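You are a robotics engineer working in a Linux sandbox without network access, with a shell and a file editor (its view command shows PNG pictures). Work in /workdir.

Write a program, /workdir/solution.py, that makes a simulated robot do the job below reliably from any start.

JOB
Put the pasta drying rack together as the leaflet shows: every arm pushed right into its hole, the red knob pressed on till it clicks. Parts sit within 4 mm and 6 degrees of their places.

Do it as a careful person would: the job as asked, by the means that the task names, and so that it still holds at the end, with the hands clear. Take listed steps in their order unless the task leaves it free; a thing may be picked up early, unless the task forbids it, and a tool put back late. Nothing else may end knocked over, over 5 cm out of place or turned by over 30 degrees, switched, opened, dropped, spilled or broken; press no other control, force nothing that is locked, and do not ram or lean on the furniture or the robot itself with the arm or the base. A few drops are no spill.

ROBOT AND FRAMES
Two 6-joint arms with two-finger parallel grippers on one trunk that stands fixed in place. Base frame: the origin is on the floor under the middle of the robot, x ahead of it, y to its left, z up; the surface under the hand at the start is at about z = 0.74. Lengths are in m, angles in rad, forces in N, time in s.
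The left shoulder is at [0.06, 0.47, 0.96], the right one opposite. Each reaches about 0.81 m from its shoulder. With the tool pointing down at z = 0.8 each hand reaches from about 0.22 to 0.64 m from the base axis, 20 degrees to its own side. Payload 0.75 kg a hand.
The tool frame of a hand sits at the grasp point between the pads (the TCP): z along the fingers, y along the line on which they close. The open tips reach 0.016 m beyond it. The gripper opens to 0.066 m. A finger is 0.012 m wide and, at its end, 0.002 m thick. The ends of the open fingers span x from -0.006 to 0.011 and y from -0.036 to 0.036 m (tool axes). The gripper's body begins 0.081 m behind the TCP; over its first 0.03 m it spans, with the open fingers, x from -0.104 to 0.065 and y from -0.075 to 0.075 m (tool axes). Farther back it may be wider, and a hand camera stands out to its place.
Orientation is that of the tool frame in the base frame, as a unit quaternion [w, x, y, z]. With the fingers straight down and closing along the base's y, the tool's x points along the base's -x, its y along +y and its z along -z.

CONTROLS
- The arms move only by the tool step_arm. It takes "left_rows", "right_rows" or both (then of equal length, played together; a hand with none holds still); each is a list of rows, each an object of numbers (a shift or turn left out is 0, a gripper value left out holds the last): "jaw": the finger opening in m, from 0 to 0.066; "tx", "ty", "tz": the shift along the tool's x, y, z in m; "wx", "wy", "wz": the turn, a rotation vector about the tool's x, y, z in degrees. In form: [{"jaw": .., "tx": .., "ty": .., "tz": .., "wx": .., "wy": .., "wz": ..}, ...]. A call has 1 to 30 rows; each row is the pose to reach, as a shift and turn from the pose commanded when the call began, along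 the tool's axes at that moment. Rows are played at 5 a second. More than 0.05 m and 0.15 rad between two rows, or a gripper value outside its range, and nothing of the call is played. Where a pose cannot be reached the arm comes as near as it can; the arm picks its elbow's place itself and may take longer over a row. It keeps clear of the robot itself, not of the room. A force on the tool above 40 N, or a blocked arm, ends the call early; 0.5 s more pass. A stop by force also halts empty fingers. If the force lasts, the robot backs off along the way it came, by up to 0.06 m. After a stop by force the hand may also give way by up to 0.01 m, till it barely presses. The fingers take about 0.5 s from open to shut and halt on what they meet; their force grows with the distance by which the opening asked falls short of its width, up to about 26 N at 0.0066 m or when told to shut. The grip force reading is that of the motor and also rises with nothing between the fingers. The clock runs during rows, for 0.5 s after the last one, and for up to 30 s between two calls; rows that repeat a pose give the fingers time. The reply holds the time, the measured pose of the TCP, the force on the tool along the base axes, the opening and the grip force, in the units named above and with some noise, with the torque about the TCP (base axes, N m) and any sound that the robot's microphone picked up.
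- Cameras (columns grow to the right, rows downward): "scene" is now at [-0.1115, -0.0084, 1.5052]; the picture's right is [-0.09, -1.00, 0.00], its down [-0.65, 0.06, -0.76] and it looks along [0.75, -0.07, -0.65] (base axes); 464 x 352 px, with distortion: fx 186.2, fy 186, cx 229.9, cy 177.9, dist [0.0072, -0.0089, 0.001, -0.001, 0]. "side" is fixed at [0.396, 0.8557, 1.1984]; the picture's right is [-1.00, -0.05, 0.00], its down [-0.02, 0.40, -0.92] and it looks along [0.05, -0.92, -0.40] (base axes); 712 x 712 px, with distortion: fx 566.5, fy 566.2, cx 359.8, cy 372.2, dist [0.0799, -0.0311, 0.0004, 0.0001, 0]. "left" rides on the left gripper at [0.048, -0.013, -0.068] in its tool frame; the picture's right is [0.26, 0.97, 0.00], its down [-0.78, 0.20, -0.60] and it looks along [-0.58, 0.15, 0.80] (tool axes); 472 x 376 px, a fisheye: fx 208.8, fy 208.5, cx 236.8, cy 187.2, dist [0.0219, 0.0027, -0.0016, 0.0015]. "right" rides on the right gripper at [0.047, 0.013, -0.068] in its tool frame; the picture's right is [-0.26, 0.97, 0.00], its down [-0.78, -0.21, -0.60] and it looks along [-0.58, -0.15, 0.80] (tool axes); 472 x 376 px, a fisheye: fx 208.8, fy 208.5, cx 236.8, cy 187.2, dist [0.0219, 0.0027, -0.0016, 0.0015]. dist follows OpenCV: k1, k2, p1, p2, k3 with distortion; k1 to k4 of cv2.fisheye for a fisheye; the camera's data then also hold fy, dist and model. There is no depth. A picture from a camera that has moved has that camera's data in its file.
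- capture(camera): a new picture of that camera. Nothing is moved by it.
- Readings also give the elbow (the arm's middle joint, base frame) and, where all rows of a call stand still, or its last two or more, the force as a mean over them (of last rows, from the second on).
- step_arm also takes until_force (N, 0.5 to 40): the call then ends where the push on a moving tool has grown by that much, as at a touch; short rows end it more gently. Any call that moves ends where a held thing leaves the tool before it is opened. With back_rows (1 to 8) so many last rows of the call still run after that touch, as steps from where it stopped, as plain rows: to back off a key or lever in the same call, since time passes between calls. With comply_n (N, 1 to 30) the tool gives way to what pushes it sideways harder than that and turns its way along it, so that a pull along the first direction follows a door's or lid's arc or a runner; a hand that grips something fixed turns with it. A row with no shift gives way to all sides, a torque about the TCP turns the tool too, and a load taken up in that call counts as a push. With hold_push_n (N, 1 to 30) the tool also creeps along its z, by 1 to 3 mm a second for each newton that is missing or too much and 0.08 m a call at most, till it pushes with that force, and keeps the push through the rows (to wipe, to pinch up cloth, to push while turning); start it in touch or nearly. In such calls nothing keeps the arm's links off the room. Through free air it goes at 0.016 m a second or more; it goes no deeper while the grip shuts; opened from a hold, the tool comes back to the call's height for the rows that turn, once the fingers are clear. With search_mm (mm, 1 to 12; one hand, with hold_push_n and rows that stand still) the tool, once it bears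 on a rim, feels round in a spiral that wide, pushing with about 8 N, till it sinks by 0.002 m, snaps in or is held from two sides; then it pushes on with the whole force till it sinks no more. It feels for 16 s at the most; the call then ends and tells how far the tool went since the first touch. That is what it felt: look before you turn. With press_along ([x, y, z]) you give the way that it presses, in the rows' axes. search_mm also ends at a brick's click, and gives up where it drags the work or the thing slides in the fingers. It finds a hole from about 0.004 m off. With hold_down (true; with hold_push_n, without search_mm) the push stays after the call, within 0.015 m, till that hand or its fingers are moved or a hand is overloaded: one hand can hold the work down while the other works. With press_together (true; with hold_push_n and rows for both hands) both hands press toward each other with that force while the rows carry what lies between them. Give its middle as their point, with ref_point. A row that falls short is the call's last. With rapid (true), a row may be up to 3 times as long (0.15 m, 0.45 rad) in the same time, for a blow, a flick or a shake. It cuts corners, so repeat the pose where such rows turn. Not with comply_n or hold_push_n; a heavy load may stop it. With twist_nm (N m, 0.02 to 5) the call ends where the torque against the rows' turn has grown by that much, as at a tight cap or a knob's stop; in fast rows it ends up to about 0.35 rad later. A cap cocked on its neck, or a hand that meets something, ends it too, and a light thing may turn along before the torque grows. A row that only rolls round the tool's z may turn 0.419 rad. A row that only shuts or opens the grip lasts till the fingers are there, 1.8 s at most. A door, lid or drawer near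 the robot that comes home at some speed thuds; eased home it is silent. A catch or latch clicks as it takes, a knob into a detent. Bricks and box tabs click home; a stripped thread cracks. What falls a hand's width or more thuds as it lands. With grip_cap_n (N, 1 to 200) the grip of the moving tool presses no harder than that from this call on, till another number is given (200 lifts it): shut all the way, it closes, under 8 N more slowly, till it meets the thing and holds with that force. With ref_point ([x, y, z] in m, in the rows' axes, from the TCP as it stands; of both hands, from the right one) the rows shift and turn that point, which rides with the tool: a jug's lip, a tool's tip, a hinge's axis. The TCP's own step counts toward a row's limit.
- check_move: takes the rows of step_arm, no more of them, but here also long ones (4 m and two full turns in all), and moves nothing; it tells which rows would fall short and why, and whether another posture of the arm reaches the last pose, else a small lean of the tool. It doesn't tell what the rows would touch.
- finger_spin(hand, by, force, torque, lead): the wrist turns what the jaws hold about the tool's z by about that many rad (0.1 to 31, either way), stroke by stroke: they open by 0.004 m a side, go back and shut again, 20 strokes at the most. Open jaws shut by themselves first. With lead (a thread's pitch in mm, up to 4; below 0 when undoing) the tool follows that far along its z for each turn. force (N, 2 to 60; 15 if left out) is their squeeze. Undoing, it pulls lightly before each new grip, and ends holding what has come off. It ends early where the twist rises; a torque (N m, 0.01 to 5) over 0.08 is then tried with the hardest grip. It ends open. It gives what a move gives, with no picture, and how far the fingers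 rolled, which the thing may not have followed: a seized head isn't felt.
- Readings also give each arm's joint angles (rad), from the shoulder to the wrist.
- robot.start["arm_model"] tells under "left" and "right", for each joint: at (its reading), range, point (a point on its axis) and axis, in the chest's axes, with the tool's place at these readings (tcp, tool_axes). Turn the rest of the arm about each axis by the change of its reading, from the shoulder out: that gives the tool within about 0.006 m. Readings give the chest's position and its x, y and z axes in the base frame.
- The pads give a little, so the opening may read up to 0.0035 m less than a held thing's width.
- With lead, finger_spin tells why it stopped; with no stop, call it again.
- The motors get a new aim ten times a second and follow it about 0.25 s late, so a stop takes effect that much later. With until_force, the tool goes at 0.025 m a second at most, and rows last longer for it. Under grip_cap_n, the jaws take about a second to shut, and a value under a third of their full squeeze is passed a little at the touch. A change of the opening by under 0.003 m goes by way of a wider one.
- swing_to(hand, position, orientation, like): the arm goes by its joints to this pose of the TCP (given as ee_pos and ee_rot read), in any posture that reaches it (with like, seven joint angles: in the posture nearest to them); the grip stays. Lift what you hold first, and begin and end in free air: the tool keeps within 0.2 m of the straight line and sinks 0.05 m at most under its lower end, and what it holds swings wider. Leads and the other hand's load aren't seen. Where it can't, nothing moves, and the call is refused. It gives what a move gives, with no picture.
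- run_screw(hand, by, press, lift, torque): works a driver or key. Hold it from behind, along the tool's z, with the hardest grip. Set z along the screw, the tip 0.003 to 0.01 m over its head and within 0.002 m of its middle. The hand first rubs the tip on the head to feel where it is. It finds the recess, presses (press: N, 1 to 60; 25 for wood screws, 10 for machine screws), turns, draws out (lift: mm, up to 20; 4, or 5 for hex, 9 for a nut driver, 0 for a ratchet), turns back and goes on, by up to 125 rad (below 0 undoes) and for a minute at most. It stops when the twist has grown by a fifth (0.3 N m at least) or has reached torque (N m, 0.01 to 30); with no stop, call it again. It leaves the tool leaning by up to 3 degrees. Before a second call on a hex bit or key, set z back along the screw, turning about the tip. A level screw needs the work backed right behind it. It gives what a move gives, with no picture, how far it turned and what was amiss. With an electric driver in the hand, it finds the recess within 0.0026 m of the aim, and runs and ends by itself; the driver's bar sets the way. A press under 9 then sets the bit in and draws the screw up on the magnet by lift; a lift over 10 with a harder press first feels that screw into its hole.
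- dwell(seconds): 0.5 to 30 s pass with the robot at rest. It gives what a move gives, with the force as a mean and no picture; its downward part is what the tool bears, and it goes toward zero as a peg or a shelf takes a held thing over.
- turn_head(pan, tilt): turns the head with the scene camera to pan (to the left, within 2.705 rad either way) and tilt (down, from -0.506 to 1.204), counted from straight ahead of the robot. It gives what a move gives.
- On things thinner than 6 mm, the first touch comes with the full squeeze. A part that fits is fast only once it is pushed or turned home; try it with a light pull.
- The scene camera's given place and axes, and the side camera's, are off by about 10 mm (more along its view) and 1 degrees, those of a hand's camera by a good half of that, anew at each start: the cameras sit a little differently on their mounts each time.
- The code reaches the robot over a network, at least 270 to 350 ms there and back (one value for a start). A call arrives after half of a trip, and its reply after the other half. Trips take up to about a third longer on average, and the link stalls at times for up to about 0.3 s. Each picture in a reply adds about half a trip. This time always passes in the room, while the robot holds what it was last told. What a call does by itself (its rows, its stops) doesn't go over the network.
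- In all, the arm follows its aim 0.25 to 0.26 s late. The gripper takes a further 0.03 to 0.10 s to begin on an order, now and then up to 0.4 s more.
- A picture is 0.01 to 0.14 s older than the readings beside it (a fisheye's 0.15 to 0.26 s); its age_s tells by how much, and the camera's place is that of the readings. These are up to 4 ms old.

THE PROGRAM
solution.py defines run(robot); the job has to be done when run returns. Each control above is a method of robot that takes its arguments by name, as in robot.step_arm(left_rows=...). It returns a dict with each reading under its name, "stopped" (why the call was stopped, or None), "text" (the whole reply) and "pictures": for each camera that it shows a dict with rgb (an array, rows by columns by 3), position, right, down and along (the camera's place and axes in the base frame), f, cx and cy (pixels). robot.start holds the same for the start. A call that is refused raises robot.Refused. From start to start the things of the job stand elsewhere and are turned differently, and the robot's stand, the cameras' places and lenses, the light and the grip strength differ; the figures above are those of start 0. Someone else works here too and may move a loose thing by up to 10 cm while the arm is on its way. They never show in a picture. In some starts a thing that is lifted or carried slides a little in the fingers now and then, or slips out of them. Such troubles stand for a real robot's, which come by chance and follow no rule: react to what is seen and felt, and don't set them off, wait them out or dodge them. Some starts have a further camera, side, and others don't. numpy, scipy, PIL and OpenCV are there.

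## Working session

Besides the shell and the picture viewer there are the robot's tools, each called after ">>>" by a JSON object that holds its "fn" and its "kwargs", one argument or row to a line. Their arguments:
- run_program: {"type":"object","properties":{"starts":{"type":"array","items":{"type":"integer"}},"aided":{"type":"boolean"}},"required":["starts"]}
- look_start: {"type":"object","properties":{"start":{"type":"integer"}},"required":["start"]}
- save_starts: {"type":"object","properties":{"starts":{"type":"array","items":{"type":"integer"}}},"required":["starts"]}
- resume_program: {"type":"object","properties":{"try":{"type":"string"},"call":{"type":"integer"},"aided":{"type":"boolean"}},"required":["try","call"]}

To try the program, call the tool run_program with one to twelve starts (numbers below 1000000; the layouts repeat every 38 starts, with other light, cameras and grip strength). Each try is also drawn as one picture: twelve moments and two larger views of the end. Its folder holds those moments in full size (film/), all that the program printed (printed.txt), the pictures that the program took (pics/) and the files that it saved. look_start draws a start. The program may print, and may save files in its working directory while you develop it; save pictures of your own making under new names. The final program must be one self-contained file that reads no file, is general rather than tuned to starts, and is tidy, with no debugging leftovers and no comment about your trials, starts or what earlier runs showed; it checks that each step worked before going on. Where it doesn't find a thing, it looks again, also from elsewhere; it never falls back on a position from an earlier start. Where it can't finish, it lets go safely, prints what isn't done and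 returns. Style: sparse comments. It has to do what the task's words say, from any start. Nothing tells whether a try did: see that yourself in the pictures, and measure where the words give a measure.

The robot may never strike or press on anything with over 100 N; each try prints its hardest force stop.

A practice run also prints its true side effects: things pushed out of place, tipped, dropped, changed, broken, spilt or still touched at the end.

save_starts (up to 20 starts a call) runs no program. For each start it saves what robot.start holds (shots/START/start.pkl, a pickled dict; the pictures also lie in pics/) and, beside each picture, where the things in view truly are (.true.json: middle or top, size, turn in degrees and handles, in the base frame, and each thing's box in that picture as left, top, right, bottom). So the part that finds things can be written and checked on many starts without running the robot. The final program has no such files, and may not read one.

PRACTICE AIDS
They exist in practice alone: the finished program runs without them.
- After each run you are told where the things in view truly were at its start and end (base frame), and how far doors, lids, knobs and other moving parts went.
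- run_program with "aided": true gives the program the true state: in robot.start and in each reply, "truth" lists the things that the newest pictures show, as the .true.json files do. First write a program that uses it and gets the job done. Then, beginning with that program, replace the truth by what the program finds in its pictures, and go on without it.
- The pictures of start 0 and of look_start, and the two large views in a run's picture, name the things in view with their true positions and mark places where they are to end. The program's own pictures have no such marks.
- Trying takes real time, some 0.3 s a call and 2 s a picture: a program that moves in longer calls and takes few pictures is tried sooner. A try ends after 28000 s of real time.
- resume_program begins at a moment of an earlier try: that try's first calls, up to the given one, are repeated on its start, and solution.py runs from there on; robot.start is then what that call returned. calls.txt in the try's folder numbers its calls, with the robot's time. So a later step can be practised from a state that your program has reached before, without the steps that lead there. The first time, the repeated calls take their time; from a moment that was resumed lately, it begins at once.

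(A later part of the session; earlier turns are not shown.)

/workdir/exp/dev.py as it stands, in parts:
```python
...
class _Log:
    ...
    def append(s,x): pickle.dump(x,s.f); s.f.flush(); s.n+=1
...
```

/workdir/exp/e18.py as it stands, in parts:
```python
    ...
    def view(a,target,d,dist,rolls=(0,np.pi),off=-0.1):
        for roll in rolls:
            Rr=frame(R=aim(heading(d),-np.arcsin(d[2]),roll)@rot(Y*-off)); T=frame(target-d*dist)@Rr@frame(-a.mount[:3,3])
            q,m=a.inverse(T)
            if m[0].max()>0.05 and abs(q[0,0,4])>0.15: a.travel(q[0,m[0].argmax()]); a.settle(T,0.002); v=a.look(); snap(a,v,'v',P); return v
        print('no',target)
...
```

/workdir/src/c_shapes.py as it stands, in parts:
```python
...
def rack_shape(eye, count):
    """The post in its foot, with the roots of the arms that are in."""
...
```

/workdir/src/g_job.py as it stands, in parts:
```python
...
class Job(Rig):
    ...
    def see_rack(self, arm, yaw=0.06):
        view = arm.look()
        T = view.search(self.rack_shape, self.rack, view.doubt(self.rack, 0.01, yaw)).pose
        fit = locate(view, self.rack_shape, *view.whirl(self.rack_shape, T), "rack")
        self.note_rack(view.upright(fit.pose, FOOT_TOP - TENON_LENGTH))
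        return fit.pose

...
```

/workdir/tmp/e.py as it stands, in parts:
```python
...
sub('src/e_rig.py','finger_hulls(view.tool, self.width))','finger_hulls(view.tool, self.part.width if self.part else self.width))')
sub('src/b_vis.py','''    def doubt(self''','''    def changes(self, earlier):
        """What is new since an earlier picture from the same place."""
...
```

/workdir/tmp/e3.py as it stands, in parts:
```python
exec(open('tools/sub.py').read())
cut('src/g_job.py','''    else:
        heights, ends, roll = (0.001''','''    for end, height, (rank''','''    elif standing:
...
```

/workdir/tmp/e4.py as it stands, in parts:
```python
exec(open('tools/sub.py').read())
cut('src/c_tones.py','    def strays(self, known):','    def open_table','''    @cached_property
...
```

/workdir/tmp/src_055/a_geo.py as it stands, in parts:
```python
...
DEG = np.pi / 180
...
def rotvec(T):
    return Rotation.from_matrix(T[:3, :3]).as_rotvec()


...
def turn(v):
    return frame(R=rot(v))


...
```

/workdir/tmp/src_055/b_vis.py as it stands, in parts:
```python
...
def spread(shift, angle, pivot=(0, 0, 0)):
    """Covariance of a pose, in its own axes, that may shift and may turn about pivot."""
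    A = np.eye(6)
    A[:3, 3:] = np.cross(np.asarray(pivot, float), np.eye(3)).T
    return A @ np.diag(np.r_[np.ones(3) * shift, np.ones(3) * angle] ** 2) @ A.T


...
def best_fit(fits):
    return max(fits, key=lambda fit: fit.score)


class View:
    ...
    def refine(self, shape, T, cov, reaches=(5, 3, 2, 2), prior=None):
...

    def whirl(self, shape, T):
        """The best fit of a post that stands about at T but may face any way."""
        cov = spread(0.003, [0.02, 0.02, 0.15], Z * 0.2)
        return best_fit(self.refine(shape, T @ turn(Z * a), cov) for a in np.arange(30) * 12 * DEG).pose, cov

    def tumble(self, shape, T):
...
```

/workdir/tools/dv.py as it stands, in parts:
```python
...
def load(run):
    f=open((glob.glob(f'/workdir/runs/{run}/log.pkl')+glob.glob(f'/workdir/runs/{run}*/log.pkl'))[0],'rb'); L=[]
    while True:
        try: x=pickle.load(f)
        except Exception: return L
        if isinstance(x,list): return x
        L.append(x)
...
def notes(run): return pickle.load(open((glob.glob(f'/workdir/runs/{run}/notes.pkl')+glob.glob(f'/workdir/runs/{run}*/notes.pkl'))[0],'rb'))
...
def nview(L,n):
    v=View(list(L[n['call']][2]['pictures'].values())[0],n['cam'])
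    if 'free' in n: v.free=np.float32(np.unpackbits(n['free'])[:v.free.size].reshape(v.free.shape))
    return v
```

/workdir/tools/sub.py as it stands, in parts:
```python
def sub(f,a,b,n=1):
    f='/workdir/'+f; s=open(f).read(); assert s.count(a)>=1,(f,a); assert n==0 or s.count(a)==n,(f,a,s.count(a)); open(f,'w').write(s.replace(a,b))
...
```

```bash
cd /workdir && cat > tmp/t37.py <<'E'
exec(open('/workdir/tools/dv.py').read())
import os
for pre in sys.argv[1:]:
  for d in sorted(glob.glob(f'/workdir/runs/{pre}*')):
    run=os.path.basename(d); L=load(run); N=notes(run)
    lines=open(d+'/dev.txt').read().split('\n')
    steps=[(int(l.split()[0]),int(l.split()[3][1])) for l in lines if ' STEP set_dowel' in l]
    gauges=[int(l.split()[0]) for l in lines if ' gauge ' in l]
    out=[]
    for n in N:
        if n['tag']!='rack' or n['call'] in gauges or n['call']>gauges[-1]: continue
        c=[i for k,i in steps if k<=n['call']][-1]
        v=nview(L,n); sh=lambda eye: rack_shape(eye,c)
        cov=spread(0.003,[0.02,0.02,0.15],Z*0.2)
        s=[v.refine(sh,n['T']@turn(Z*a*DEG),cov) for a in (0,24,-24,48,-48)]
        far=[f.score for f in s[1:] if abs(rotvec(inv(n['T'])@f.pose)[2])>0.15]
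        out.append('%d:%.0f'%(c,s[0].score-max(far)))
    print(run,' '.join(out))
E
python3 tmp/t37.py 055_start26
```

```text
055_start260 0:44 1:12 1:15 1:22 2:8 2:7 2:38 3:16 3:20 3:20 4:16 4:19 4:39 5:26 6:32 6:25 6:28 7:15
055_start261 0:21 0:24 0:42 1:42 1:43 1:44 2:34 3:37 3:35 3:39 4:33 4:30 4:31 5:25 5:28 5:30 6:22 6:26 6:17 7:21 7:13 7:24
055_start262 0:20 0:29 0:19 0:24 0:28 0:20 0:20 0:24 0:24 0:19 0:37 1:20 1:23 1:43 2:15 2:14 2:25 3:10 3:13 3:35 4:15 4:19 4:20 5:9 5:11 5:25 6:15 7:15 7:14 7:20 7:6
055_start263 0:18 1:24 1:30 1:37 2:9 2:13 2:19 3:34 3:30 3:36 4:24 5:14 5:24 5:23 6:20 7:17 7:19 7:20 7:20
055_start264 0:37 1:23 1:27 1:30 2:29 2:31 2:24 3:16 3:24 3:36 4:21 5:27 5:31 5:27 6:18 7:21 7:23 7:19
055_start265 0:21 0:23 0:41 1:24 1:25 1:36 2:17 2:13 2:32 3:33 3:36 3:25 4:23 4:26 4:26 5:22 5:27 5:28 6:27 6:21 6:13 7:12 7:9 7:24
```

```bash
cd /workdir && python3 - <<'E'
exec(open('tools/sub.py').read())
sub('src/b_vis.py','''        return best_fit(self.refine(shape, T @ turn(Z * a), cov) for a in np.arange(30) * 12 * DEG).pose, cov
''','''        fits = [self.refine(shape, T @ turn(Z * a), cov) for a in np.arange(30) * 12 * DEG]
        return max(fits, key=lambda fit: fit.score + bias * (fit is fits[0])).pose, cov
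''')
sub('src/b_vis.py','''    def whirl(self, shape, T):
        """The best fit of a post that stands about at T but may face any way."""''','''    def whirl(self, shape, T, bias=0):
        """The best fit of a post that stands about at T but may face any way; bias favours the way T faces."""''')
sub('src/g_job.py','*view.whirl(self.rack_shape, T), "rack")','*view.whirl(self.rack_shape, T, 6), "rack")')
E
cat src/e_rig.py
```

```text
# ---------------------------------------------------------------- driving the robot

OPEN = 0.066


class Trouble(Exception):
    """A step didn't work."""


class Unseen(Trouble):
    """A thing wasn't where it was looked for."""


class Stuck(Trouble):
    """The held part has to be put down and taken anew."""


def friction_band(chain, q):
    """How far each joint rests from its command after a move up, and after a move down."""
    elbow, wrist, T = chain.links(q)
    way = unit(wrist - chain.shoulder - np.outer(wrist[:, 2] - chain.shoulder[2], Z))
    e, w, t = (((p - chain.shoulder) * way).sum(1) for p in (elbow, wrist, T[:, :3, 3]))
    a, b = (e + w + t)[:, None] / 3, ((w + t) / 2 - e)[:, None]
    up = np.array([-2.9, -0.4, -4, -2.6, -3, -2.3]) + a * [0, 14, 0, 0, 0, 0] + b * [0, 0, 19, 0, 0, 0]
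    down = np.array([2.7, 0.5, 3.3, 0.7, 4, 1]) + a * [0, 85, 0, 0, 0, 0] + b * [0, 0, 39, 0, 0, 0]
    return up / 1000, down / 1000


def straight(A, B, step=0.01):
    x = gap(A, B)
    n = int(max(norm(x[:3]) / step, norm(x[3:]) / (5 * step))) + 1
    return [A @ twist(x * (k + 1) / n) for k in range(n)]


class Arm(Chain):
    """Poses and postures are true ones, the readings' error taken out; only command and orders are in the robot's terms."""

    def __init__(self, rig, side):
        super().__init__(side)
        self.rig, self.side = rig, side
        self.error, self.bias = np.zeros(6), np.zeros(6)
        self.command = self.pose
        self.mount = self.camera_fix = None
        self.part = self.held = self.origin = None

    def reading(self, name):
        return self.rig.state[f"{self.side}_{name}"]

    @property
    def q(self):
        return np.delete(self.reading("joint angles"), 2) + self.error

    @property
    def correction(self):
        return self.forward(self.q) @ inv(self.forward(self.q - self.error))

    @property
    def pose(self):
        R = Rotation.from_quat(np.roll(self.reading("ee_rot"), -1)).as_matrix()
        return self.correction @ frame(self.reading("ee_pos"), R)

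    @property
    def width(self):
        return self.reading("width")

    @property
    def load(self):
        return placed(self.held, self.part.balls) if self.part else NOTHING

    def balls(self):
        return self.body(self.q, self.width, self.load)[0]

    def play(self, poses, jaw=None, **options):
        rows = []
        for T in poses:
            rows += straight(rows[-1] if rows else self.command, T, 0.028)
        for k in range(0, len(rows), 30):
            shifts = [gap(self.command, T) * np.repeat([1, 1 / DEG], 3) for T in rows[k:k + 30]]
            shifts = [dict(zip(("tx", "ty", "tz", "wx", "wy", "wz"), x.tolist())) for x in shifts]
            shifts = shifts if jaw is None else [dict(x, jaw=jaw) for x in shifts]
            reply = self.rig.call("step_arm", **{self.side + "_rows": shifts}, **options)
            self.command = rows[k:k + 30][-1]
            if reply["stopped"]:
                self.resync()
                raise Trouble(f"the {self.side} arm was stopped: {reply['stopped']}")

    def lead(self, path, before):
        """The commands that bring the joints to the postures of path in spite of friction and sag."""
        way = np.clip(np.diff(path, axis=0, prepend=before[None]) / 0.001, -1, 1)
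        up, down = friction_band(self, path)
        return path - (up + down) / 2 - way * (up - down) / 2 - self.bias - self.error

    def exact_q(self):
        path = self.trace([self.pose], self.q)
        return self.q if path is None else path[0]

    def learn(self, q):
        miss = self.exact_q() - q
        if np.abs(miss).max() < 0.1:
            self.bias = np.clip(self.bias + 0.6 * np.clip(miss, -0.02, 0.02), -0.04, 0.04)

    def swing(self, q):
        order = self.lead(q[None], self.q)[0]
        T = self.forward(order)
        reply = self.rig.call("swing_to", hand=self.side, position=T[:3, 3].tolist(), like=np.insert(order, 2, 0).tolist(),
                              orientation=np.roll(Rotation.from_matrix(T[:3, :3]).as_quat(), 1).tolist())
        self.command = T
        return reply

    def resync(self):
        try:
            self.swing(self.q)
        except Trouble:
            self.command = inv(self.correction) @ self.pose

    def slide(self, *poses, step=0.01, free=True, **options):
        """Straight from where the hand is through the poses; free: nothing is touched at the end."""
        line_up = [self.pose]
        for T in poses:
            line_up += straight(line_up[-1], T, step)
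        path = self.trace(line_up[1:], self.q)
        if path is None:
            raise Trouble(f"the {self.side} arm can't reach")
        self.play(self.forward(self.lead(path, self.exact_q())), **options)
        if free:
            self.learn(path[-1])

    def settle(self, T, tolerance=0.001, tries=4):
        for _ in range(tries):
            x = gap(self.pose, T)
            if norm(x[:3]) < tolerance and norm(x[3:]) < 15 * tolerance:
                break
            self.slide(T)

    def touch(self, T):
        """Goes toward T as far as the fingertips can."""
        with suppress(Trouble):
            self.slide(T, step=0.004, free=False, until_force=12)

    def glide(self, q, **options):
        self.play(self.forward(self.lead(steps(self.q, q), self.q)), **options)

    def rise(self, height=1.1):
        """Lifts the hand by the shoulder, which takes it straight up at first."""
        path = self.q - np.outer(np.arange(0, 1, 0.02), np.eye(6)[1])
        self.glide(path[np.argmax(self.forward(path)[:, 2, 3] > height)])

    def nudge(self, *shifts, **options):
        """Small moves on from the present command, with the slack of joints that turn back taken up first."""
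        q = self.exact_q()
        path, order = self.trace([frame(shift) @ self.pose for shift in shifts], q), self.trace([self.command], q)
        if path is None or order is None:
            raise Trouble(f"the {self.side} arm can't reach")
        orders, order = [], order[0]
        for before, goal in zip([q, *path], path):
            way = np.sign(goal - before) * (np.abs(goal - before) > 0.0015)
            order = order + goal - before
            order = order + way * (way * (self.lead(goal[None], before)[0] - order) - 0.004).clip(0)
            orders.append(order)
        self.play(self.forward(np.array(orders)), **options)

    def stages(self, a, b):
        """Splits a joint move so that the tool runs nearly straight in each part."""
        tips = self.forward(np.linspace(a, b, 9))[:, :3, 3]
        if norm(tips - np.linspace(tips[0], tips[-1], 9), axis=1).max() < 0.035 and np.abs(b - a).max() < 2:
            return [b]
        return self.stages(a, (a + b) / 2) + self.stages((a + b) / 2, b)

    def elbow_room(self, q, width=OPEN):
        return spacing(self.body(q, width, self.load), self.rig.other(self).balls()).min()

    def sweep(self, q):
        """One joint move. With the post on an outstretched arm it goes slowly, or its inertia would read as a blow."""
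        reply = None
        if self.part is not POST or min(self.q[2], q[2]) > 1.25:
            with suppress(Trouble):
                reply = self.swing(q)
        if reply is None:
            self.glide(q)
        if reply and reply["stopped"] or np.abs(self.q - q).max() > 0.25:
            self.resync()
            raise Trouble(f"the {self.side} arm was stopped on its way")

    def travel(self, goal, jaw=None):
        width = max(self.width, jaw or 0)
        route = find_path(self, self.q, goal, lambda q: self.rig.room(self, q, width, self.load))
        if route is None or self.elbow_room(goal, width) < -0.003:
            raise Trouble(f"no clear way for the {self.side} arm")
        for a, b in zip(route, route[1:]):
            for q in self.stages(a, b):
                self.sweep(q)
        self.learn(goal)
        if jaw is not None and abs(jaw - self.width) > 0.002:
            self.grip(jaw)

    def grip(self, jaw, force=200):
        self.play([self.command] * 2, min(jaw, OPEN), grip_cap_n=force)

    def clasp(self, width, gently):
        """Shuts with full force; gently at first, where a jolt could topple something."""
        self.grip(width + 0.007)
        if gently:
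            self.grip(0, 4)
        before = self.reading("grasp_force")
        self.grip(0)
        if gently and self.reading("grasp_force") < before + 3:
            self.grip(width + 0.004)
            self.grip(0)

    def look(self):
        view = View(self.rig.picture(self.side))
        view.pose = self.correction @ view.pose @ self.camera_fix
        view.tool = view.pose @ inv(self.mount)
        return view.without(finger_hulls(view.tool, self.width))

    def calibrate(self):
        """Finds how the camera truly sits on the hand from the outline of the open fingers."""
        view = View(self.rig.picture(self.side))
        fit = view.search(fingers_shape(self.width), self.pose, spread(0.006, 0.008, view.eye(self.pose)), 4000)
        if fit.share < 0.65:
            return False
        self.mount = inv(fit.pose) @ view.pose
        self.camera_fix = inv(view.pose) @ self.pose @ self.mount
        return True


class Rig:
    def __init__(self, robot):
        self.robot, self.state = robot, robot.start
        self.left, self.right = Arm(self, "left"), Arm(self, "right")
        self.arms = self.left, self.right
        self.bodies, self.slabs, self.snaps = {}, [], 0

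    def call(self, name, **arguments):
        try:
            reply = getattr(self.robot, name)(**arguments)
        except self.robot.Refused as refusal:
            raise Trouble(f"{name} was refused: {refusal}")
        self.snaps += any(word in str(reply.get("heard")) for word in ("snap", "click"))
        if "left_ee_pos" in reply:
            self.state = reply
        return reply

    def picture(self, camera):
        return self.call("capture", camera=camera)["pictures"][camera]

    def other(self, arm):
        return self.left if arm is self.right else self.right

    def room(self, arm, q, width, load=NOTHING, ignore=()):
        """How clear the arm is of the table, the things and the other arm in each posture."""
        bodies = arm.body(q, width, load)
        things = [balls for name, balls in self.bodies.items() if name not in ignore]
        things += [] if "other arm" in ignore else [self.other(arm).balls()]
        x, z, r = bodies[..., 0], bodies[..., 2], bodies[..., 3]
        room = np.minimum(spacing(bodies, np.vstack(things + [NOTHING])), z - r - TABLE)
        for T, half in self.slabs:
            P = apply(inv(T), bodies[..., :3])
            outside = np.dstack([np.abs(P[..., :2]) - half, P[..., 2]])
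            room = np.minimum(room, norm(outside.clip(0), axis=2) - r)
        trunk = np.maximum(x - 0.17, z - 0.92) - r
        return np.minimum(room, trunk).min(1)
```

```bash
cd /workdir && cat src/a_geo.py src/c_tones.py src/d_arm.py; sed -n 285,300p src/g_job.py; cat build.sh; cat exp/full.py
```

```text
"""Puts the pasta drying rack together: post into foot, eight arms from the bottom up, knob on top."""
import copy
import itertools
from contextlib import suppress
from dataclasses import dataclass, replace
from functools import cached_property, partial

import cv2
import numpy as np
from numpy.linalg import inv, norm
from scipy.optimize import least_squares
from scipy.sparse.csgraph import dijkstra
from scipy.spatial.transform import Rotation

X, Y, Z = np.eye(3)
DEG = np.pi / 180


# ---------------------------------------------------------------- poses

def unit(v):
    v = np.asarray(v, float)
    return v / (norm(v, axis=-1, keepdims=True) + 1e-12)


def rot(v):
    return Rotation.from_rotvec(v).as_matrix()


def rotvec(T):
    return Rotation.from_matrix(T[:3, :3]).as_rotvec()


def frame(p=(0, 0, 0), R=np.eye(3)):
    T = np.eye(4)
    T[:3, :3], T[:3, 3] = R, p
    return T


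def turn(v):
    return frame(R=rot(v))


def apply(T, P):
    return np.asarray(P) @ T[:3, :3].T + T[:3, 3]


def twist(x):
    return frame(x[:3], rot(x[3:]))


def gap(A, B):
    """The shift and turn, in A's axes, that take A to B."""
    D = inv(A) @ B
    return np.r_[D[:3, 3], rotvec(D)]


def blend(A, B, share):
    return A @ twist(gap(A, B) * share)


def between(a, b):
    """The smallest rotation that takes direction a to b."""
    axis = np.cross(a, b)
    return rot(unit(axis) * np.arctan2(norm(axis), np.dot(a, b)))


def respun(T, like):
    """T, spun about its own z so that it lies as near as it can to like."""
    return frame(T[:3, 3], between(like[:3, 2], T[:3, 2]) @ like[:3, :3])


def adjoint(T):
    A = np.kron(np.eye(2), T[:3, :3])
    A[:3, 3:] = np.cross(T[:3, 3], T[:3, :3].T).T
    return A


def fuse(estimates):
    """The mean of poses that come with their covariances."""
    first = estimates[0][0]
    pull = sum(inv(cov) @ gap(first, T) for T, cov in estimates)
    return first @ twist(np.linalg.solve(sum(inv(cov) for _, cov in estimates), pull))


def heading(v):
    return np.arctan2(v[1], v[0])


def wrap(angle, period=2 * np.pi):
    return (angle + period / 2) % period - period / 2


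def aim(azimuth, pitch, roll=0.0):
    """Tool axes: fingers toward azimuth, pitch below level; at roll 0 the camera is underneath."""
    return rot(Z * azimuth) @ rot(Y * (np.pi / 2 + pitch)) @ rot(Z * roll)


# ---------------------------------------------------------------- finding things from afar
# A stencil's rows are points of a thing with a weight: above 0 on it, below 0 just beside it.

CELL = 0.004
FIELD = np.stack(np.meshgrid(np.arange(0.12, 0.92, CELL), np.arange(-0.72, 0.72, CELL), 0, indexing="ij"), -1)[:, :, 0]

# Log brightness, red over green and green over blue, all against the table: mean, then spread.
TONES = {"table": [[0, 0, 0], [0.18, 0.025, 0.035]], "wood": [[-0.15, 0.045, 0.075], [0.22, 0.03, 0.045]],
         "foot": [[-0.4, 0.26, 0.14], [0.25, 0.06, 0.08]], "board": [[-0.9, -0.01, -0.07], [0.25, 0.06, 0.1]],
         "knob": [[-0.8, 0.75, 0], [0.45, 0.22, 0.25]]}


def lattice(xs, ys, zs):
    return np.array(list(itertools.product(xs, ys, zs)), float)


def stencil(on, beside):
    return np.vstack([np.c_[P, np.full(len(P), sign / len(P))] for P, sign in ((on, 1), (beside, -1))])


def bar_stencil(r, z0, z1):
    along, off = np.linspace(z0 + r / 2, z1 - r / 2, 14), 1.25 * r + 0.007
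    ends = lattice([0], [-r / 2, 0, r / 2], [z0 - off, z1 + off])
    return stencil(lattice([0], [-r / 3, r / 3], along), np.vstack([lattice([0], [-off, off], along), ends]))


FOOT_STENCIL = stencil(np.vstack([outline(h, h, 0.02)[::2, :3] for h in (0.072, 0.045)]),
                       outline(0.095, 0.095, 0.035)[:, :3]) - [0, 0, FOOT_HEIGHT / 2, 0]
RUNGS = [frame([x, 0, 0.018], aim(np.pi / 2, 0)) for x in np.arange(-0.14, 0.036, 0.002)]
POST_STENCIL = bar_stencil(POST_R, TENON_LENGTH, POST_LENGTH)
STRAY_STENCIL = stencil(lattice([0], [0], np.linspace(-0.07, 0.07, 15)),
                        np.vstack([lattice([0], [-0.004, 0, 0.004], [-0.11, -0.1, -0.09, 0.09, 0.1, 0.11]),
                                   lattice([0], [-0.015, 0.015], np.linspace(-0.07, 0.07, 8))]))
RUNG_STENCIL = stencil(*[lattice([0], off, [-0.03, -0.015, 0, 0.015, 0.03]) for off in ([-0.02, 0.02], [-0.002, 0.002])])
BOARD_STENCIL = np.vstack([stencil(*[np.vstack([outline(0.155 + d, 0.095 + d, 0.02)[::2, :3] for d in rings])
                                     for rings in ((-0.018, -0.007), (0.012, 0.025))]),
                           stencil(*[lattice(np.arange(0.05, 0.13, 0.015) * s, [-0.047, 0.047], [0.01]) for s in (1, -1)]) * [1, 1, 1, 0.25]])
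KNOB_STENCIL = stencil(arc(0.012, 0, 0, np.pi, 8)[:, :3], arc(0.034, 0, 0, np.pi, 12)[:, :3])


class Overview:
    """A picture sorted by colour and laid out on level planes."""

    def __init__(self, view):
        self.view, self.planes, self.old_streaks = view, {}, 0
        r, g, b = np.log(cv2.GaussianBlur(view.rgb, (0, 0), 0.6) + 8).transpose(2, 0, 1)
        light = (r + g + b) / 3
        tone = np.dstack([light, r - g + 0.18 * light, g - b + 0.15 * light])
        uv = view.project(FIELD[45:170:3, 55:-55:3] + Z * TABLE)
        self.tone = tone - np.median(view.sample(uv, tone)[view.sample(uv, view.free) > 0.99], 0)
        odds = {name: np.exp(-0.5 * (((self.tone - mean) / size) ** 2).sum(2)) for name, (mean, size) in TONES.items()}
        self.maps = {name: np.float32(p / (sum(odds.values()) + 0.005)) * view.free for name, p in odds.items()}

    def plane(self, name, z):
        if (name, z) not in self.planes:
            self.planes[name, z] = np.pad(self.view.sample(self.view.project(FIELD + Z * z), self.maps[name]), 80)
        return self.planes[name, z]

    def rate(self, name, marks, T):
        return self.view.sample(self.view.project(apply(T, marks[:, :3])), self.maps[name]) @ marks[:, 3]

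    def rungs(self, board):
        """The dowels that lie square in the board's rests."""
        scores = np.array([[self.rate("board", RUNG_STENCIL, board @ T @ turn(X * a)) for a in (0, -0.25, 0.25)] for T in RUNGS])
        return [board @ T for k, T in enumerate(RUNGS)
                if scores[k, 0] > 0.25 and scores[max(k - 15, 0):k + 16].argmax() == 3 * min(k, 15)]

    @cached_property
    def streaks(self):
        """How strongly thin lines show: light ones, and dark ones on the open table, as under a dowel."""
        light, disc = self.tone[..., 0], cv2.getStructuringElement(cv2.MORPH_ELLIPSE, (11, 11) if self.view.fisheye else (5, 5))
        lighter, darker = (cv2.morphologyEx(light, kind, disc) for kind in (cv2.MORPH_TOPHAT, cv2.MORPH_BLACKHAT))
        return lighter + darker * (1 - cv2.dilate(self.maps["foot"] + self.maps["board"], disc))

    def strays(self, known):
        """Dowels that lie anywhere else: streaks that are new and don't belong to the known balls."""
        fresh = self.streaks - 0.8 * np.minimum(self.old_streaks, self.streaks)
        familiar = cv2.erode(np.uint8(cv2.blur(sum(self.maps[name] for name in TONES), (5, 5)) > 0.4), np.ones((13, 13)))
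        pale = cv2.dilate(self.maps["table"] + self.maps["wood"], np.ones((3, 3)))
        free = self.view.without(shell(known).reshape(len(known), -1, 3)).free
        self.maps["streak"], self.planes = fresh ** 2 / (fresh ** 2 + 0.05 ** 2) * pale * familiar * free, {}
        return self.scan("streak", STRAY_STENCIL, stances(TABLE + 0.014, 176, 4, aim(0, 0)), 0.33, 0.06)

    def open_table(self):
        """For each cell of the field, how far the bare table reaches round it."""
        bare = self.view.sample(self.view.project(FIELD + Z * TABLE), self.maps["table"] + self.maps["wood"])
        return cv2.distanceTransform(np.uint8(cv2.blur(bare, (5, 5)) > 0.5), cv2.DIST_L2, 3) * CELL

    def scan(self, name, marks, stances, least, apart=0.1):
        """The likeliest poses of a thing that rests in one of the stances."""
        scores = np.zeros((len(stances),) + FIELD.shape[:2], np.float32)
        for score, T in zip(scores, stances):
            for (x, y, z), weight in zip(apply(T, marks[:, :3]), marks[:, 3]):
                i, j = 80 + round(x / CELL), 80 + round(y / CELL)
                score += float(weight) * self.plane(name, round(z, 3))[i:i + len(score), j:j + score.shape[1]]
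        best, found = scores.max(0), []
        while best.max() > least and len(found) < 4:
            i, j = np.unravel_index(best.argmax(), best.shape)
            found.append(frame(FIELD[i, j]) @ stances[scores[:, i, j].argmax()])
            best[norm(FIELD - FIELD[i, j], axis=2) < apart] = 0
        return found

    @cached_property
    def boards(self):
        return self.scan("board", BOARD_STENCIL, stances(BOARD_TOP, 357, 3), 0.5, 0.17)[:2]

    def find(self, name, known):
        if name == "stray arm":
            return self.strays(known)
        if name == "foot":
            return self.scan("foot", FOOT_STENCIL, stances(FOOT_TOP, 87, 3), 0.4)
        if name == "post":
            lying = [T @ frame(-Z * POST_LENGTH / 2) for T in stances(TABLE + POST_R + 0.004, 175, 5, aim(0, 0))]
            return self.scan("wood", POST_STENCIL, stances(TABLE + 0.003), 0.45, 0.25) + self.scan("wood", POST_STENCIL, lying, 0.3, 0.25)
        if name == "knob":
            return self.scan("knob", KNOB_STENCIL, stances(TABLE + 0.031), 0.35)
        return [T for board in self.boards for T in self.rungs(board)]


def stances(z, span=0, step=1, R=np.eye(3)):
    return [frame(Z * z, rot(Z * a * DEG) @ R) for a in np.arange(0, span + step / 2, step)]


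# ---------------------------------------------------------------- arm geometry and path planning

SHOULDER = np.array([0.06, -0.47, 0.96])
UPPER, FORE, HAND, BEND = 0.30594, 0.3, 0.2, 0.1974
LOW = np.array([-3.054, -1.815, 0.035, -3.054, -1.833, -3.054])
HIGH = np.array([3.054, 1.2217, 3.107, 3.054, 2.199, 3.054])

# Bodies are sets of balls: x, y, z, radius.
FINGER = np.array([[3, 2, 11, 6], [3, 4, 0, 9], [3, 7, -13, 13], [-7, 11, -28, 13], [14, 11, -28, 13],
                   [-10, 15, -42, 15], [18, 15, -42, 15], [3, 18, -62, 22]]) / 1000
PALM = np.array([[x, y, -85, 20] for x in (-11, 17) for y in (-60, -30, 0, 30, 60)]
                + [[56, 13, -80, 14], [-4, 0, -110, 32], [0, 0, -145, 37], [0, 0, -175, 35], [0, 0, -200, 35],
                   [-80, 0, -112, 30], [-45, 0, -120, 20]]) / 1000
NOTHING = np.zeros((0, 4))


def rod(a, b, r):
    n = int(norm(np.subtract(b, a)) / max(1.2 * r, 0.015)) + 2
    return np.c_[np.linspace(a, b, n), np.full(n, r)]


def placed(T, balls):
    return np.c_[apply(T, balls[:, :3]), balls[:, 3]]


def shell(balls):
    """Points on the skin of the balls."""
    return (balls[:, None, :3] + balls[:, None, 3:] * unit(lattice(*[(-1, 0, 1)] * 3))).reshape(-1, 3)


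RAILS = np.vstack([rod([-0.135, y, 0.009], [0.028, y, 0.009], 0.008) for y in (-0.047, 0.047)])


def spin(axis, angles):
    return rot(np.outer(angles, axis))


class Chain:
    """Kinematics of one arm, for many postures at once; the left arm mirrors the right."""

    def __init__(self, side):
        self.flip = np.array([1, -1.0 if side == "left" else 1, 1])
        self.shoulder = SHOULDER * self.flip

    def links(self, q):
        q = np.atleast_2d(q)
        base = spin(Z, q[:, 0])
        elbow = SHOULDER + (base @ spin(Y, q[:, 1] + BEND))[..., 2] * UPPER
        fore = base @ spin(Y, q[:, 1] + q[:, 2])
        wrist = elbow + fore[..., 2] * FORE
        R = fore @ spin(Z, q[:, 3]) @ spin(Y, q[:, 4]) @ spin(Z, q[:, 5])
        T = np.tile(np.eye(4), (len(q), 1, 1))
        T[:, :3, :3], T[:, :3, 3] = R * np.outer(self.flip, self.flip), (wrist + R[..., 2] * HAND) * self.flip
        return elbow * self.flip, wrist * self.flip, T

    def forward(self, q):
        T = self.links(q)[2]
        return T if np.ndim(q) == 2 else T[0]

    def inverse(self, T):
        """Both wrist solutions for each pose, and their margin to the limits (below 0: out of reach)."""
        T = np.reshape(T, (-1, 4, 4))
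        R = T[:, :3, :3] * np.outer(self.flip, self.flip)
        w = T[:, :3, 3] * self.flip - R[..., 2] * HAND - SHOULDER
        reach = norm(w, axis=1)
        d = np.clip(reach, 0.05, UPPER + FORE - 1e-6)
        yaw, lean = np.arctan2(w[:, 1], w[:, 0]), np.arctan2(norm(w[:, :2], axis=1), w[:, 2])
        upper = lean - np.arccos((UPPER ** 2 + d * d - FORE ** 2) / (2 * UPPER * d))
        fore = lean + np.arccos((FORE ** 2 + d * d - UPPER ** 2) / (2 * FORE * d))
        W = (spin(Z, yaw) @ spin(Y, fore)).transpose(0, 2, 1) @ R
        q = np.stack([np.c_[yaw, upper - BEND, fore - upper + BEND, np.arctan2(s * W[:, 1, 2], s * W[:, 0, 2]),
                            s * np.arccos(np.clip(W[:, 2, 2], -1, 1)), np.arctan2(s * W[:, 2, 1], -s * W[:, 2, 0])]
                      for s in (1, -1)], 1)
        margin = np.minimum(np.minimum(q - LOW, HIGH - q).min(2), 6 * (UPPER + FORE - reach)[:, None])
        return q, margin

    def trace(self, poses, q):
        """The postures that lead on from q through the poses; None if the arm can't follow."""
        path = []
        for options, margin in zip(*self.inverse(np.array(poses))):
            k = np.abs(options - q).max(1).argmin()
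            if margin[k] < 0 or np.abs(options[k] - q).max() > 1.7:
                return None
            q = options[k]
            path.append(q)

    def ease(self, tracks, branch=0):
        """Postures along each track of poses, and how easily the arm follows it (below 0: it can't)."""
        q, margin = self.inverse(np.array(tracks))
        q = q[:, branch].reshape(len(tracks), -1, 6)
        margin = np.minimum(margin[:, branch].reshape(q.shape[:2]), np.abs(q[..., 4]) - 0.15).min(1)
        return q, np.clip(1.3 - np.abs(np.diff(q, axis=1, prepend=q[:, :1])).max((1, 2)), None, margin.clip(None, 0.35))

    def body(self, q, width, load=NOTHING):
        """Balls of fingers, load, palm and arm, in that order, for each posture."""
        elbow, wrist, T = self.links(q)
        finger = FINGER + [0, width / 2, 0, 0]
        hand = np.vstack([finger, finger * [1, -1, 1, 1], load, PALM * np.r_[self.flip, 1]])
        centres = hand[:, :3] @ T[:, :3, :3].transpose(0, 2, 1) + T[:, None, :3, 3]
        arm = [wrist + (elbow - wrist) * t for t in np.linspace(0.13, 1, 7)] + [(elbow + self.shoulder) / 2]
        radii = np.r_[hand[:, 3], [0.036] * 6, 0.05, 0.05]
        centres = np.concatenate([centres, np.stack(arm, 1)], 1)
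        return np.concatenate([centres, np.broadcast_to(radii[:, None], centres.shape[:2] + (1,))], 2)


def spacing(bodies, balls):
    """For each ball of each body, the room to the nearest of the other balls."""
    if not len(balls):
        return np.ones(bodies.shape[:2])
    P, O = np.float32(bodies[..., :3].reshape(-1, 3)), np.float32(balls[:, :3])
    near = [(np.sqrt(np.maximum((p * p).sum(1)[:, None] - 2 * p @ O.T + (O * O).sum(1), 0)) - np.float32(balls[:, 3])).min(1)
            for p in np.array_split(P, len(P) // 4000 + 1)]
    return np.concatenate(near).reshape(bodies.shape[:2]) - bodies[..., 3]


def steps(a, b, size=0.06):
    n = int(np.abs((b - a) * [1, 1, 1, 0.55, 0.55, 0.45]).max() / size) + 1
    return a + np.outer(np.arange(1, n + 1) / n, b - a)


def find_path(chain, start, goal, room):
    """Via postures from start to goal that keep clear of everything; room rates postures."""
    rng = np.random.default_rng(1)
    ends = room(np.array([start, goal]))
    nodes = [start, goal]
    for q in (start, goal):
        T = chain.forward(q)
        for up, back in ((0.06, 0), (0, 0.06), (0.06, 0.06), (0.15, 0.03), (0.1, 0.12), (0.25, 0.1)):
            lifted = chain.trace([frame(Z * up * t) @ T @ frame(-Z * back * t) for t in (0.3, 0.6, 1)], q)
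            nodes += [] if lifted is None else [lifted[-1]]
    mixes = start + np.outer(rng.random(60), goal - start) + rng.normal([0, -0.35, 0, 0, 0, 0], 0.3, (60, 6))
    mixes = np.clip(mixes, LOW + 0.1, HIGH - 0.1)
    nodes = np.vstack([nodes, mixes[room(mixes) > 0.05][:16]])
    cost = norm((nodes[:, None] - nodes) * [1, 1, 1, 0.3, 0.4, 0.2], axis=2) + 0.05
    checked = set()
    while True:
        total, before = dijkstra(np.where(np.isfinite(cost), cost, 0), indices=0, return_predecessors=True)
        if not np.isfinite(total[1]):
            return None
        route = [1]
        while route[0]:
            route.insert(0, before[route[0]])
        fresh = [edge for edge in zip(route, route[1:]) if edge not in checked]
        if not fresh:
            return nodes[route]
        for a, b in fresh:
            path = steps(nodes[a], nodes[b], 0.025)
            free, tips = room(path), chain.forward(path)[:, :3, 3]
            away = norm(tips[:, None] - chain.forward(nodes[:2])[:, :3, 3], axis=2)
            needed = np.minimum((ends - 0.004 + 0.1 * away).min(1), 0.015)
            wanted = np.minimum((ends + 0.4 * away).min(1), 0.05)
            cost[a, b] += np.inf if (free < needed).any() else 12 * np.maximum(wanted - free, 0).sum()
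            checked.add((a, b))


    def fetch(self, arm, part, spot, holes):
        self.tried.append(spot.pose[:3, 3])
        cost, T, G, q = self.plan(arm, part, spot, holes)
        above = [arm.trace([T @ G @ frame(-Z * 0.07), frame(Z * up) @ T @ G @ frame(-Z * back)], q)
                 for up, back in ((0.05, 0.1), (0.02, 0.1), (0.02, 0.07))]
        arm.travel(next((path[-1] for path in above if path is not None), q), part.jaw)
        for k in range(1 if part is DOWEL else 3):
            seen = self.recognise(arm.look(), part, T)
            if k and norm(gap(T, seen)[3:]) < 0.2:
                break
            if part is DOWEL and seen[2, 3] < BOARD_TOP + 0.011:
                part, holes = STRAY, []
            if part is not STRAY and norm((seen - T)[:2, 3]) < 0.018:
                self.correct((seen - T)[:3, 3] * [1, 1, 0], seen[:3, 3], 0.25)
            self.bodies[spot.name] = placed(seen, part.balls)
            cost, T, G, q = self.plan(arm, part, Spot(spot.name, seen), holes)
#!/bin/sh
# usage: build.sh [experiment]
if [ -n "$1" ]; then cat src/*.py exp/dev.py exp/$1.py > solution.py; else cat src/*.py > solution.py; fi
python -m py_compile solution.py
```

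```bash
cd /workdir && ./build.sh && cat > tools/lint.py <<'E'
import ast,re,collections
src=open('/workdir/solution.py').read(); t=ast.parse(src)
uses=collections.Counter()
for n in ast.walk(t):
    if isinstance(n,ast.Name) and isinstance(n.ctx,ast.Load): uses[n.id]+=1
    if isinstance(n,ast.Attribute) and isinstance(n.ctx,ast.Load): uses[n.attr]+=1
for n in ast.walk(t):
    if isinstance(n,(ast.FunctionDef,ast.ClassDef)) and not uses[n.name] and not n.name.startswith('__'): print('unused def',n.name)
    if isinstance(n,ast.Attribute) and isinstance(n.ctx,ast.Store) and not uses[n.attr]: print('unused attr',n.attr,n.lineno)
    if isinstance(n,ast.alias) and not uses[(n.asname or n.name)]: print('unused import',n.name)
    if isinstance(n,ast.FunctionDef):
        loads={m.id for m in ast.walk(n) if isinstance(m,ast.Name) and isinstance(m.ctx,ast.Load)}
        for m in ast.walk(n):
            if isinstance(m,ast.Name) and isinstance(m.ctx,ast.Store) and m.id not in loads and m.id!='_': print('unused local',n.name,m.id,m.lineno)
        for a in n.args.args:
            if a.arg not in loads and a.arg!='self': print('unused arg',n.name,a.arg)
for n in t.body:
    if isinstance(n,ast.Assign):
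        for m in ast.walk(n):
            if isinstance(m,ast.Name) and isinstance(m.ctx,ast.Store) and not uses[m.id]: print('unused global',m.id)
for k,l in enumerate(src.split('\n')):
    if len(l)>132: print(k+1,len(l),l.strip())
E
python3 tools/lint.py; wc solution.py
```

```text
unused def blend
unused def run
509 142 stencil(*[lattice(np.arange(0.05, 0.13, 0.015) * s, [-0.047, 0.047], [0.01]) for s in (1, -1)]) * [1, 1, 1, 0.25]])
586 138 return self.scan("wood", POST_STENCIL, stances(TABLE + 0.003), 0.45, 0.25) + self.scan("wood", POST_STENCIL, lying, 0.3, 0.25)
1041 141 KNOB = Part("knob", knob_shape, knob_shape, knob_shape, partial(knob_shape, peg=False), np.array([[0, 0, 0, 0.0185], [0, 0, -0.022, 0.007]]),
1291 135 heights, angles, back = (0.2 if part is POST else 0.001,), (145, 135, 125, 155, 115, 105, 95), 0.003 if part is POST else 0.005
1471 136 T = locate(view, plain_post_shape, T, view.doubt(T, 0.02) + spread(0, [0.08, 0.08, 0], Z * 0.12) * lying, "post", True).pose
1472 135 ends = [view.whirl(post_shape, T @ end) for end in (np.eye(4), frame(Z * (POST_LENGTH + TENON_LENGTH)) @ DOWN)[:1 + lying]]
1506 143 return np.array([c for c, _ in holes]) + blind - 3 * ease + 0.15 * np.abs(q[:, 1, 3]) + 100 * (ease < 0.04) + 100 * awkward(part, G), q
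1665 133 room = {k: norm((np.abs(apply(inv(T), ways)[..., :2]) - half).clip(0), axis=2) for k, (T, half) in enumerate(self.slabs[1:])}
 1941 12307 93419 solution.py
```

```bash
cd /workdir && awk 'length>120 {printf "%s:%d:%d:%s\n", FILENAME, FNR, length, $0}' src/*.py | sed 's/^src\///' ; which black yapf autopep8 ruff; python3 -c "import black" 
```

```text
c_shapes.py:13:126:KNOB_RESTS = [aim(way * DEG, (tilt - 90) * DEG) for tilt in (70, 105, 145) for way in range(0, 360, 20)] + [aim(0, np.pi / 2)]
c_tones.py:34:121:RUNG_STENCIL = stencil(*[lattice([0], off, [-0.03, -0.015, 0, 0.015, 0.03]) for off in ([-0.02, 0.02], [-0.002, 0.002])])
c_tones.py:37:142:                           stencil(*[lattice(np.arange(0.05, 0.13, 0.015) * s, [-0.047, 0.047], [0.01]) for s in (1, -1)]) * [1, 1, 1, 0.25]])
c_tones.py:64:129:        scores = np.array([[self.rate("board", RUNG_STENCIL, board @ T @ turn(X * a)) for a in (0, -0.25, 0.25)] for T in RUNGS])
c_tones.py:71:128:        light, disc = self.tone[..., 0], cv2.getStructuringElement(cv2.MORPH_ELLIPSE, (11, 11) if self.view.fisheye else (5, 5))
c_tones.py:78:121:        familiar = cv2.erode(np.uint8(cv2.blur(sum(self.maps[name] for name in TONES), (5, 5)) > 0.4), np.ones((13, 13)))
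c_tones.py:114:138:            return self.scan("wood", POST_STENCIL, stances(TABLE + 0.003), 0.45, 0.25) + self.scan("wood", POST_STENCIL, lying, 0.3, 0.25)
d_arm.py:112:125:    near = [(np.sqrt(np.maximum((p * p).sum(1)[:, None] - 2 * p @ O.T + (O * O).sum(1), 0)) - np.float32(balls[:, 3])).min(1)
e_rig.py:36:124:    """Poses and postures are true ones, the readings' error taken out; only command and orders are in the robot's terms."""
e_rig.py:105:123:        reply = self.rig.call("swing_to", hand=self.side, position=T[:3, 3].tolist(), like=np.insert(order, 2, 0).tolist(),
f_joint.py:20:122:POST = Part("post", post_shape, post_shape, post_shape, partial(post_shape, tenon=False), rod(Z * 0.02, Z * 0.228, 0.021),
f_joint.py:22:132:DOWEL = Part("arm", dowel_shape, partial(dowel_shape, bright=-1), held_dowel_shape, partial(dowel_shape, span=(-DOWEL_HALF, 0.043)),
f_joint.py:26:141:KNOB = Part("knob", knob_shape, knob_shape, knob_shape, partial(knob_shape, peg=False), np.array([[0, 0, 0, 0.0185], [0, 0, -0.022, 0.007]]),
f_joint.py:58:122:    others = [(view.tool @ T, in_fingers(T, *arm.part.slip) + in_fingers(T, [0.006, 0, 0.006], Y * 0.25)) for T in swings]
f_joint.py:88:131:        cov = A @ inv(site.info) @ A.T + B @ inv(part.info) @ B.T + np.outer(ray, ray) * (0.003 * norm(ray) / self.part.width) ** 2
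f_joint.py:99:123:        site = locate(bare, self.shape, self.last, spread(0.003, 0.025), "hole", others=[(self.last, spread(0.012, 0.05))])
f_joint.py:114:122:        """The holes repeat along their spiral; only the tenon tells whether the post's fit is on the right turn of it."""
f_joint.py:115:124:        scores = {i: view.refine(post_shape, T @ SPIRAL[i], spread(0.002, 0.02)).score + 3 * (i == 0) for i in range(-3, 4)}
f_joint.py:235:131:                rig.call("step_arm", **{arm.side + "_rows": [{}] * 10}, hold_push_n=force, press_along=(-arm.pose[2, :3]).tolist())
g_job.py:7:121:FROM_ABOVE = [aim(*angles) for angles in lattice(range(0, 360, 15), (47, 58, 72, 88), (-25, 0, 25, 155, 180, 205)) * DEG]
g_job.py:31:135:        heights, angles, back = (0.2 if part is POST else 0.001,), (145, 135, 125, 155, 115, 105, 95), 0.003 if part is POST else 0.005
g_job.py:87:125:            for azimuth, elevation, distance in ((0, 55, 0.36), (-45, 50, 0.3), (0, 30, 0.3), (45, 45, 0.3), (20, 70, 0.28)):
g_job.py:160:121:        self.bodies.update({spot.name: placed(spot.pose, wide) for spot in self.spots[part][:8 if part is DOWEL else 1]})
g_job.py:211:136:            T = locate(view, plain_post_shape, T, view.doubt(T, 0.02) + spread(0, [0.08, 0.08, 0], Z * 0.12) * lying, "post", True).pose
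g_job.py:212:135:            ends = [view.whirl(post_shape, T @ end) for end in (np.eye(4), frame(Z * (POST_LENGTH + TENON_LENGTH)) @ DOWN)[:1 + lying]]
g_job.py:213:121:            return locate(view, post_shape, *max(ends, key=lambda end: view.refine(post_shape, *end).score), "post").pose
g_job.py:246:143:        return np.array([c for c, _ in holes]) + blind - 3 * ease + 0.15 * np.abs(q[:, 1, 3]) + 100 * (ease < 0.04) + 100 * awkward(part, G), q
g_job.py:249:122:        """The best grasp that the arm can reach and also bring to a hole: cost, part's pose, grasp, posture before it."""
g_job.py:314:121:        cost, arm = min(((self.plan(arm, part, spot, holes)[0], arm) for arm in self.arms), key=lambda option: option[0])
g_job.py:329:121:        """Poses of the hand, with their costs, that lay its dowel in a rest. One that hangs swings level as it lands."""
g_job.py:342:125:        cost = np.abs(reach - 0.44) + 6 * (0.07 - self.scene.open_table()).clip(0) + 3 * (0.24 - apart).clip(0) + 0.2 * apart
g_job.py:405:133:        room = {k: norm((np.abs(apply(inv(T), ways)[..., :2]) - half).clip(0), axis=2) for k, (T, half) in enumerate(self.slabs[1:])}
g_job.py:446:125:        return [(0.4 * min(abs(wrap(heading((self.foot @ Q)[:, 0]) - way)) for way in FACING.values()), self.foot @ Q @ DOWN)
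g_job.py:466:127:        """Turns the rack by the top of its post, by as much of the angle as one stroke allows, walking it toward its place."""
g_job.py:468:130:        for share, (rank, pitch), way in itertools.product((1, 0.7, 0.5, 0.3), enumerate((50, 40, 60)), np.arange(24) * 15 * DEG):
g_job.py:469:121:            G = turn(Z * way) @ frame([-0.004, 0, 0.231 if self.count > 6 else 0.224], aim(0, pitch * DEG)) @ frame(-PAD)
g_job.py:499:124:            self.note_rack(frame(shift * made / stroke) @ self.rack @ turn(Z * np.sign(made) * max(abs(made) - 3 * DEG, 0)))
g_job.py:530:126:                options.append((self.plan(arm, DOWEL, spot, holes)[0] + abs(angle) + 3 * self.failures(spot.pose), arm, spot))
g_job.py:545:128:        watcher, site, seen, hole = self.bring(arm, lambda: [(0, self.rack @ HOLES[i])], self.see_site, 80 * DEG, 8 * DEG, 0.15)
g_job.py:565:121:            q, ease = arm.ease([[T @ G @ frame(-Z * (0.05 + 0.01 * (self.tries % 3))), T @ G, T @ frame(Z * 0.015) @ G]])
g_job.py:587:124:        if self.missing() and not self.holder() and (self.promising(STRAY) or not self.promising(DOWEL) and self.tries % 2):
g_job.py:628:122:        poses = [frame(Z * up) @ arm.pose @ frame(-Z * back) for up, back in ((0, 0), (0.03, 0.03), (0, 0.04), (0.04, 0))]which: no black in (/usr/local/sbin:/usr/local/bin:/usr/sbin:/usr/bin:/sbin:/bin)
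which: no yapf in (/usr/local/sbin:/usr/local/bin:/usr/sbin:/usr/bin:/sbin:/bin)
which: no autopep8 in (/usr/local/sbin:/usr/local/bin:/usr/sbin:/usr/bin:/sbin:/bin)
which: no ruff in (/usr/local/sbin:/usr/local/bin:/usr/sbin:/usr/bin:/sbin:/bin)
Traceback (most recent call last):
  File "<string>", line 1, in <module>
    import black
ModuleNotFoundError: No module named 'black'
```

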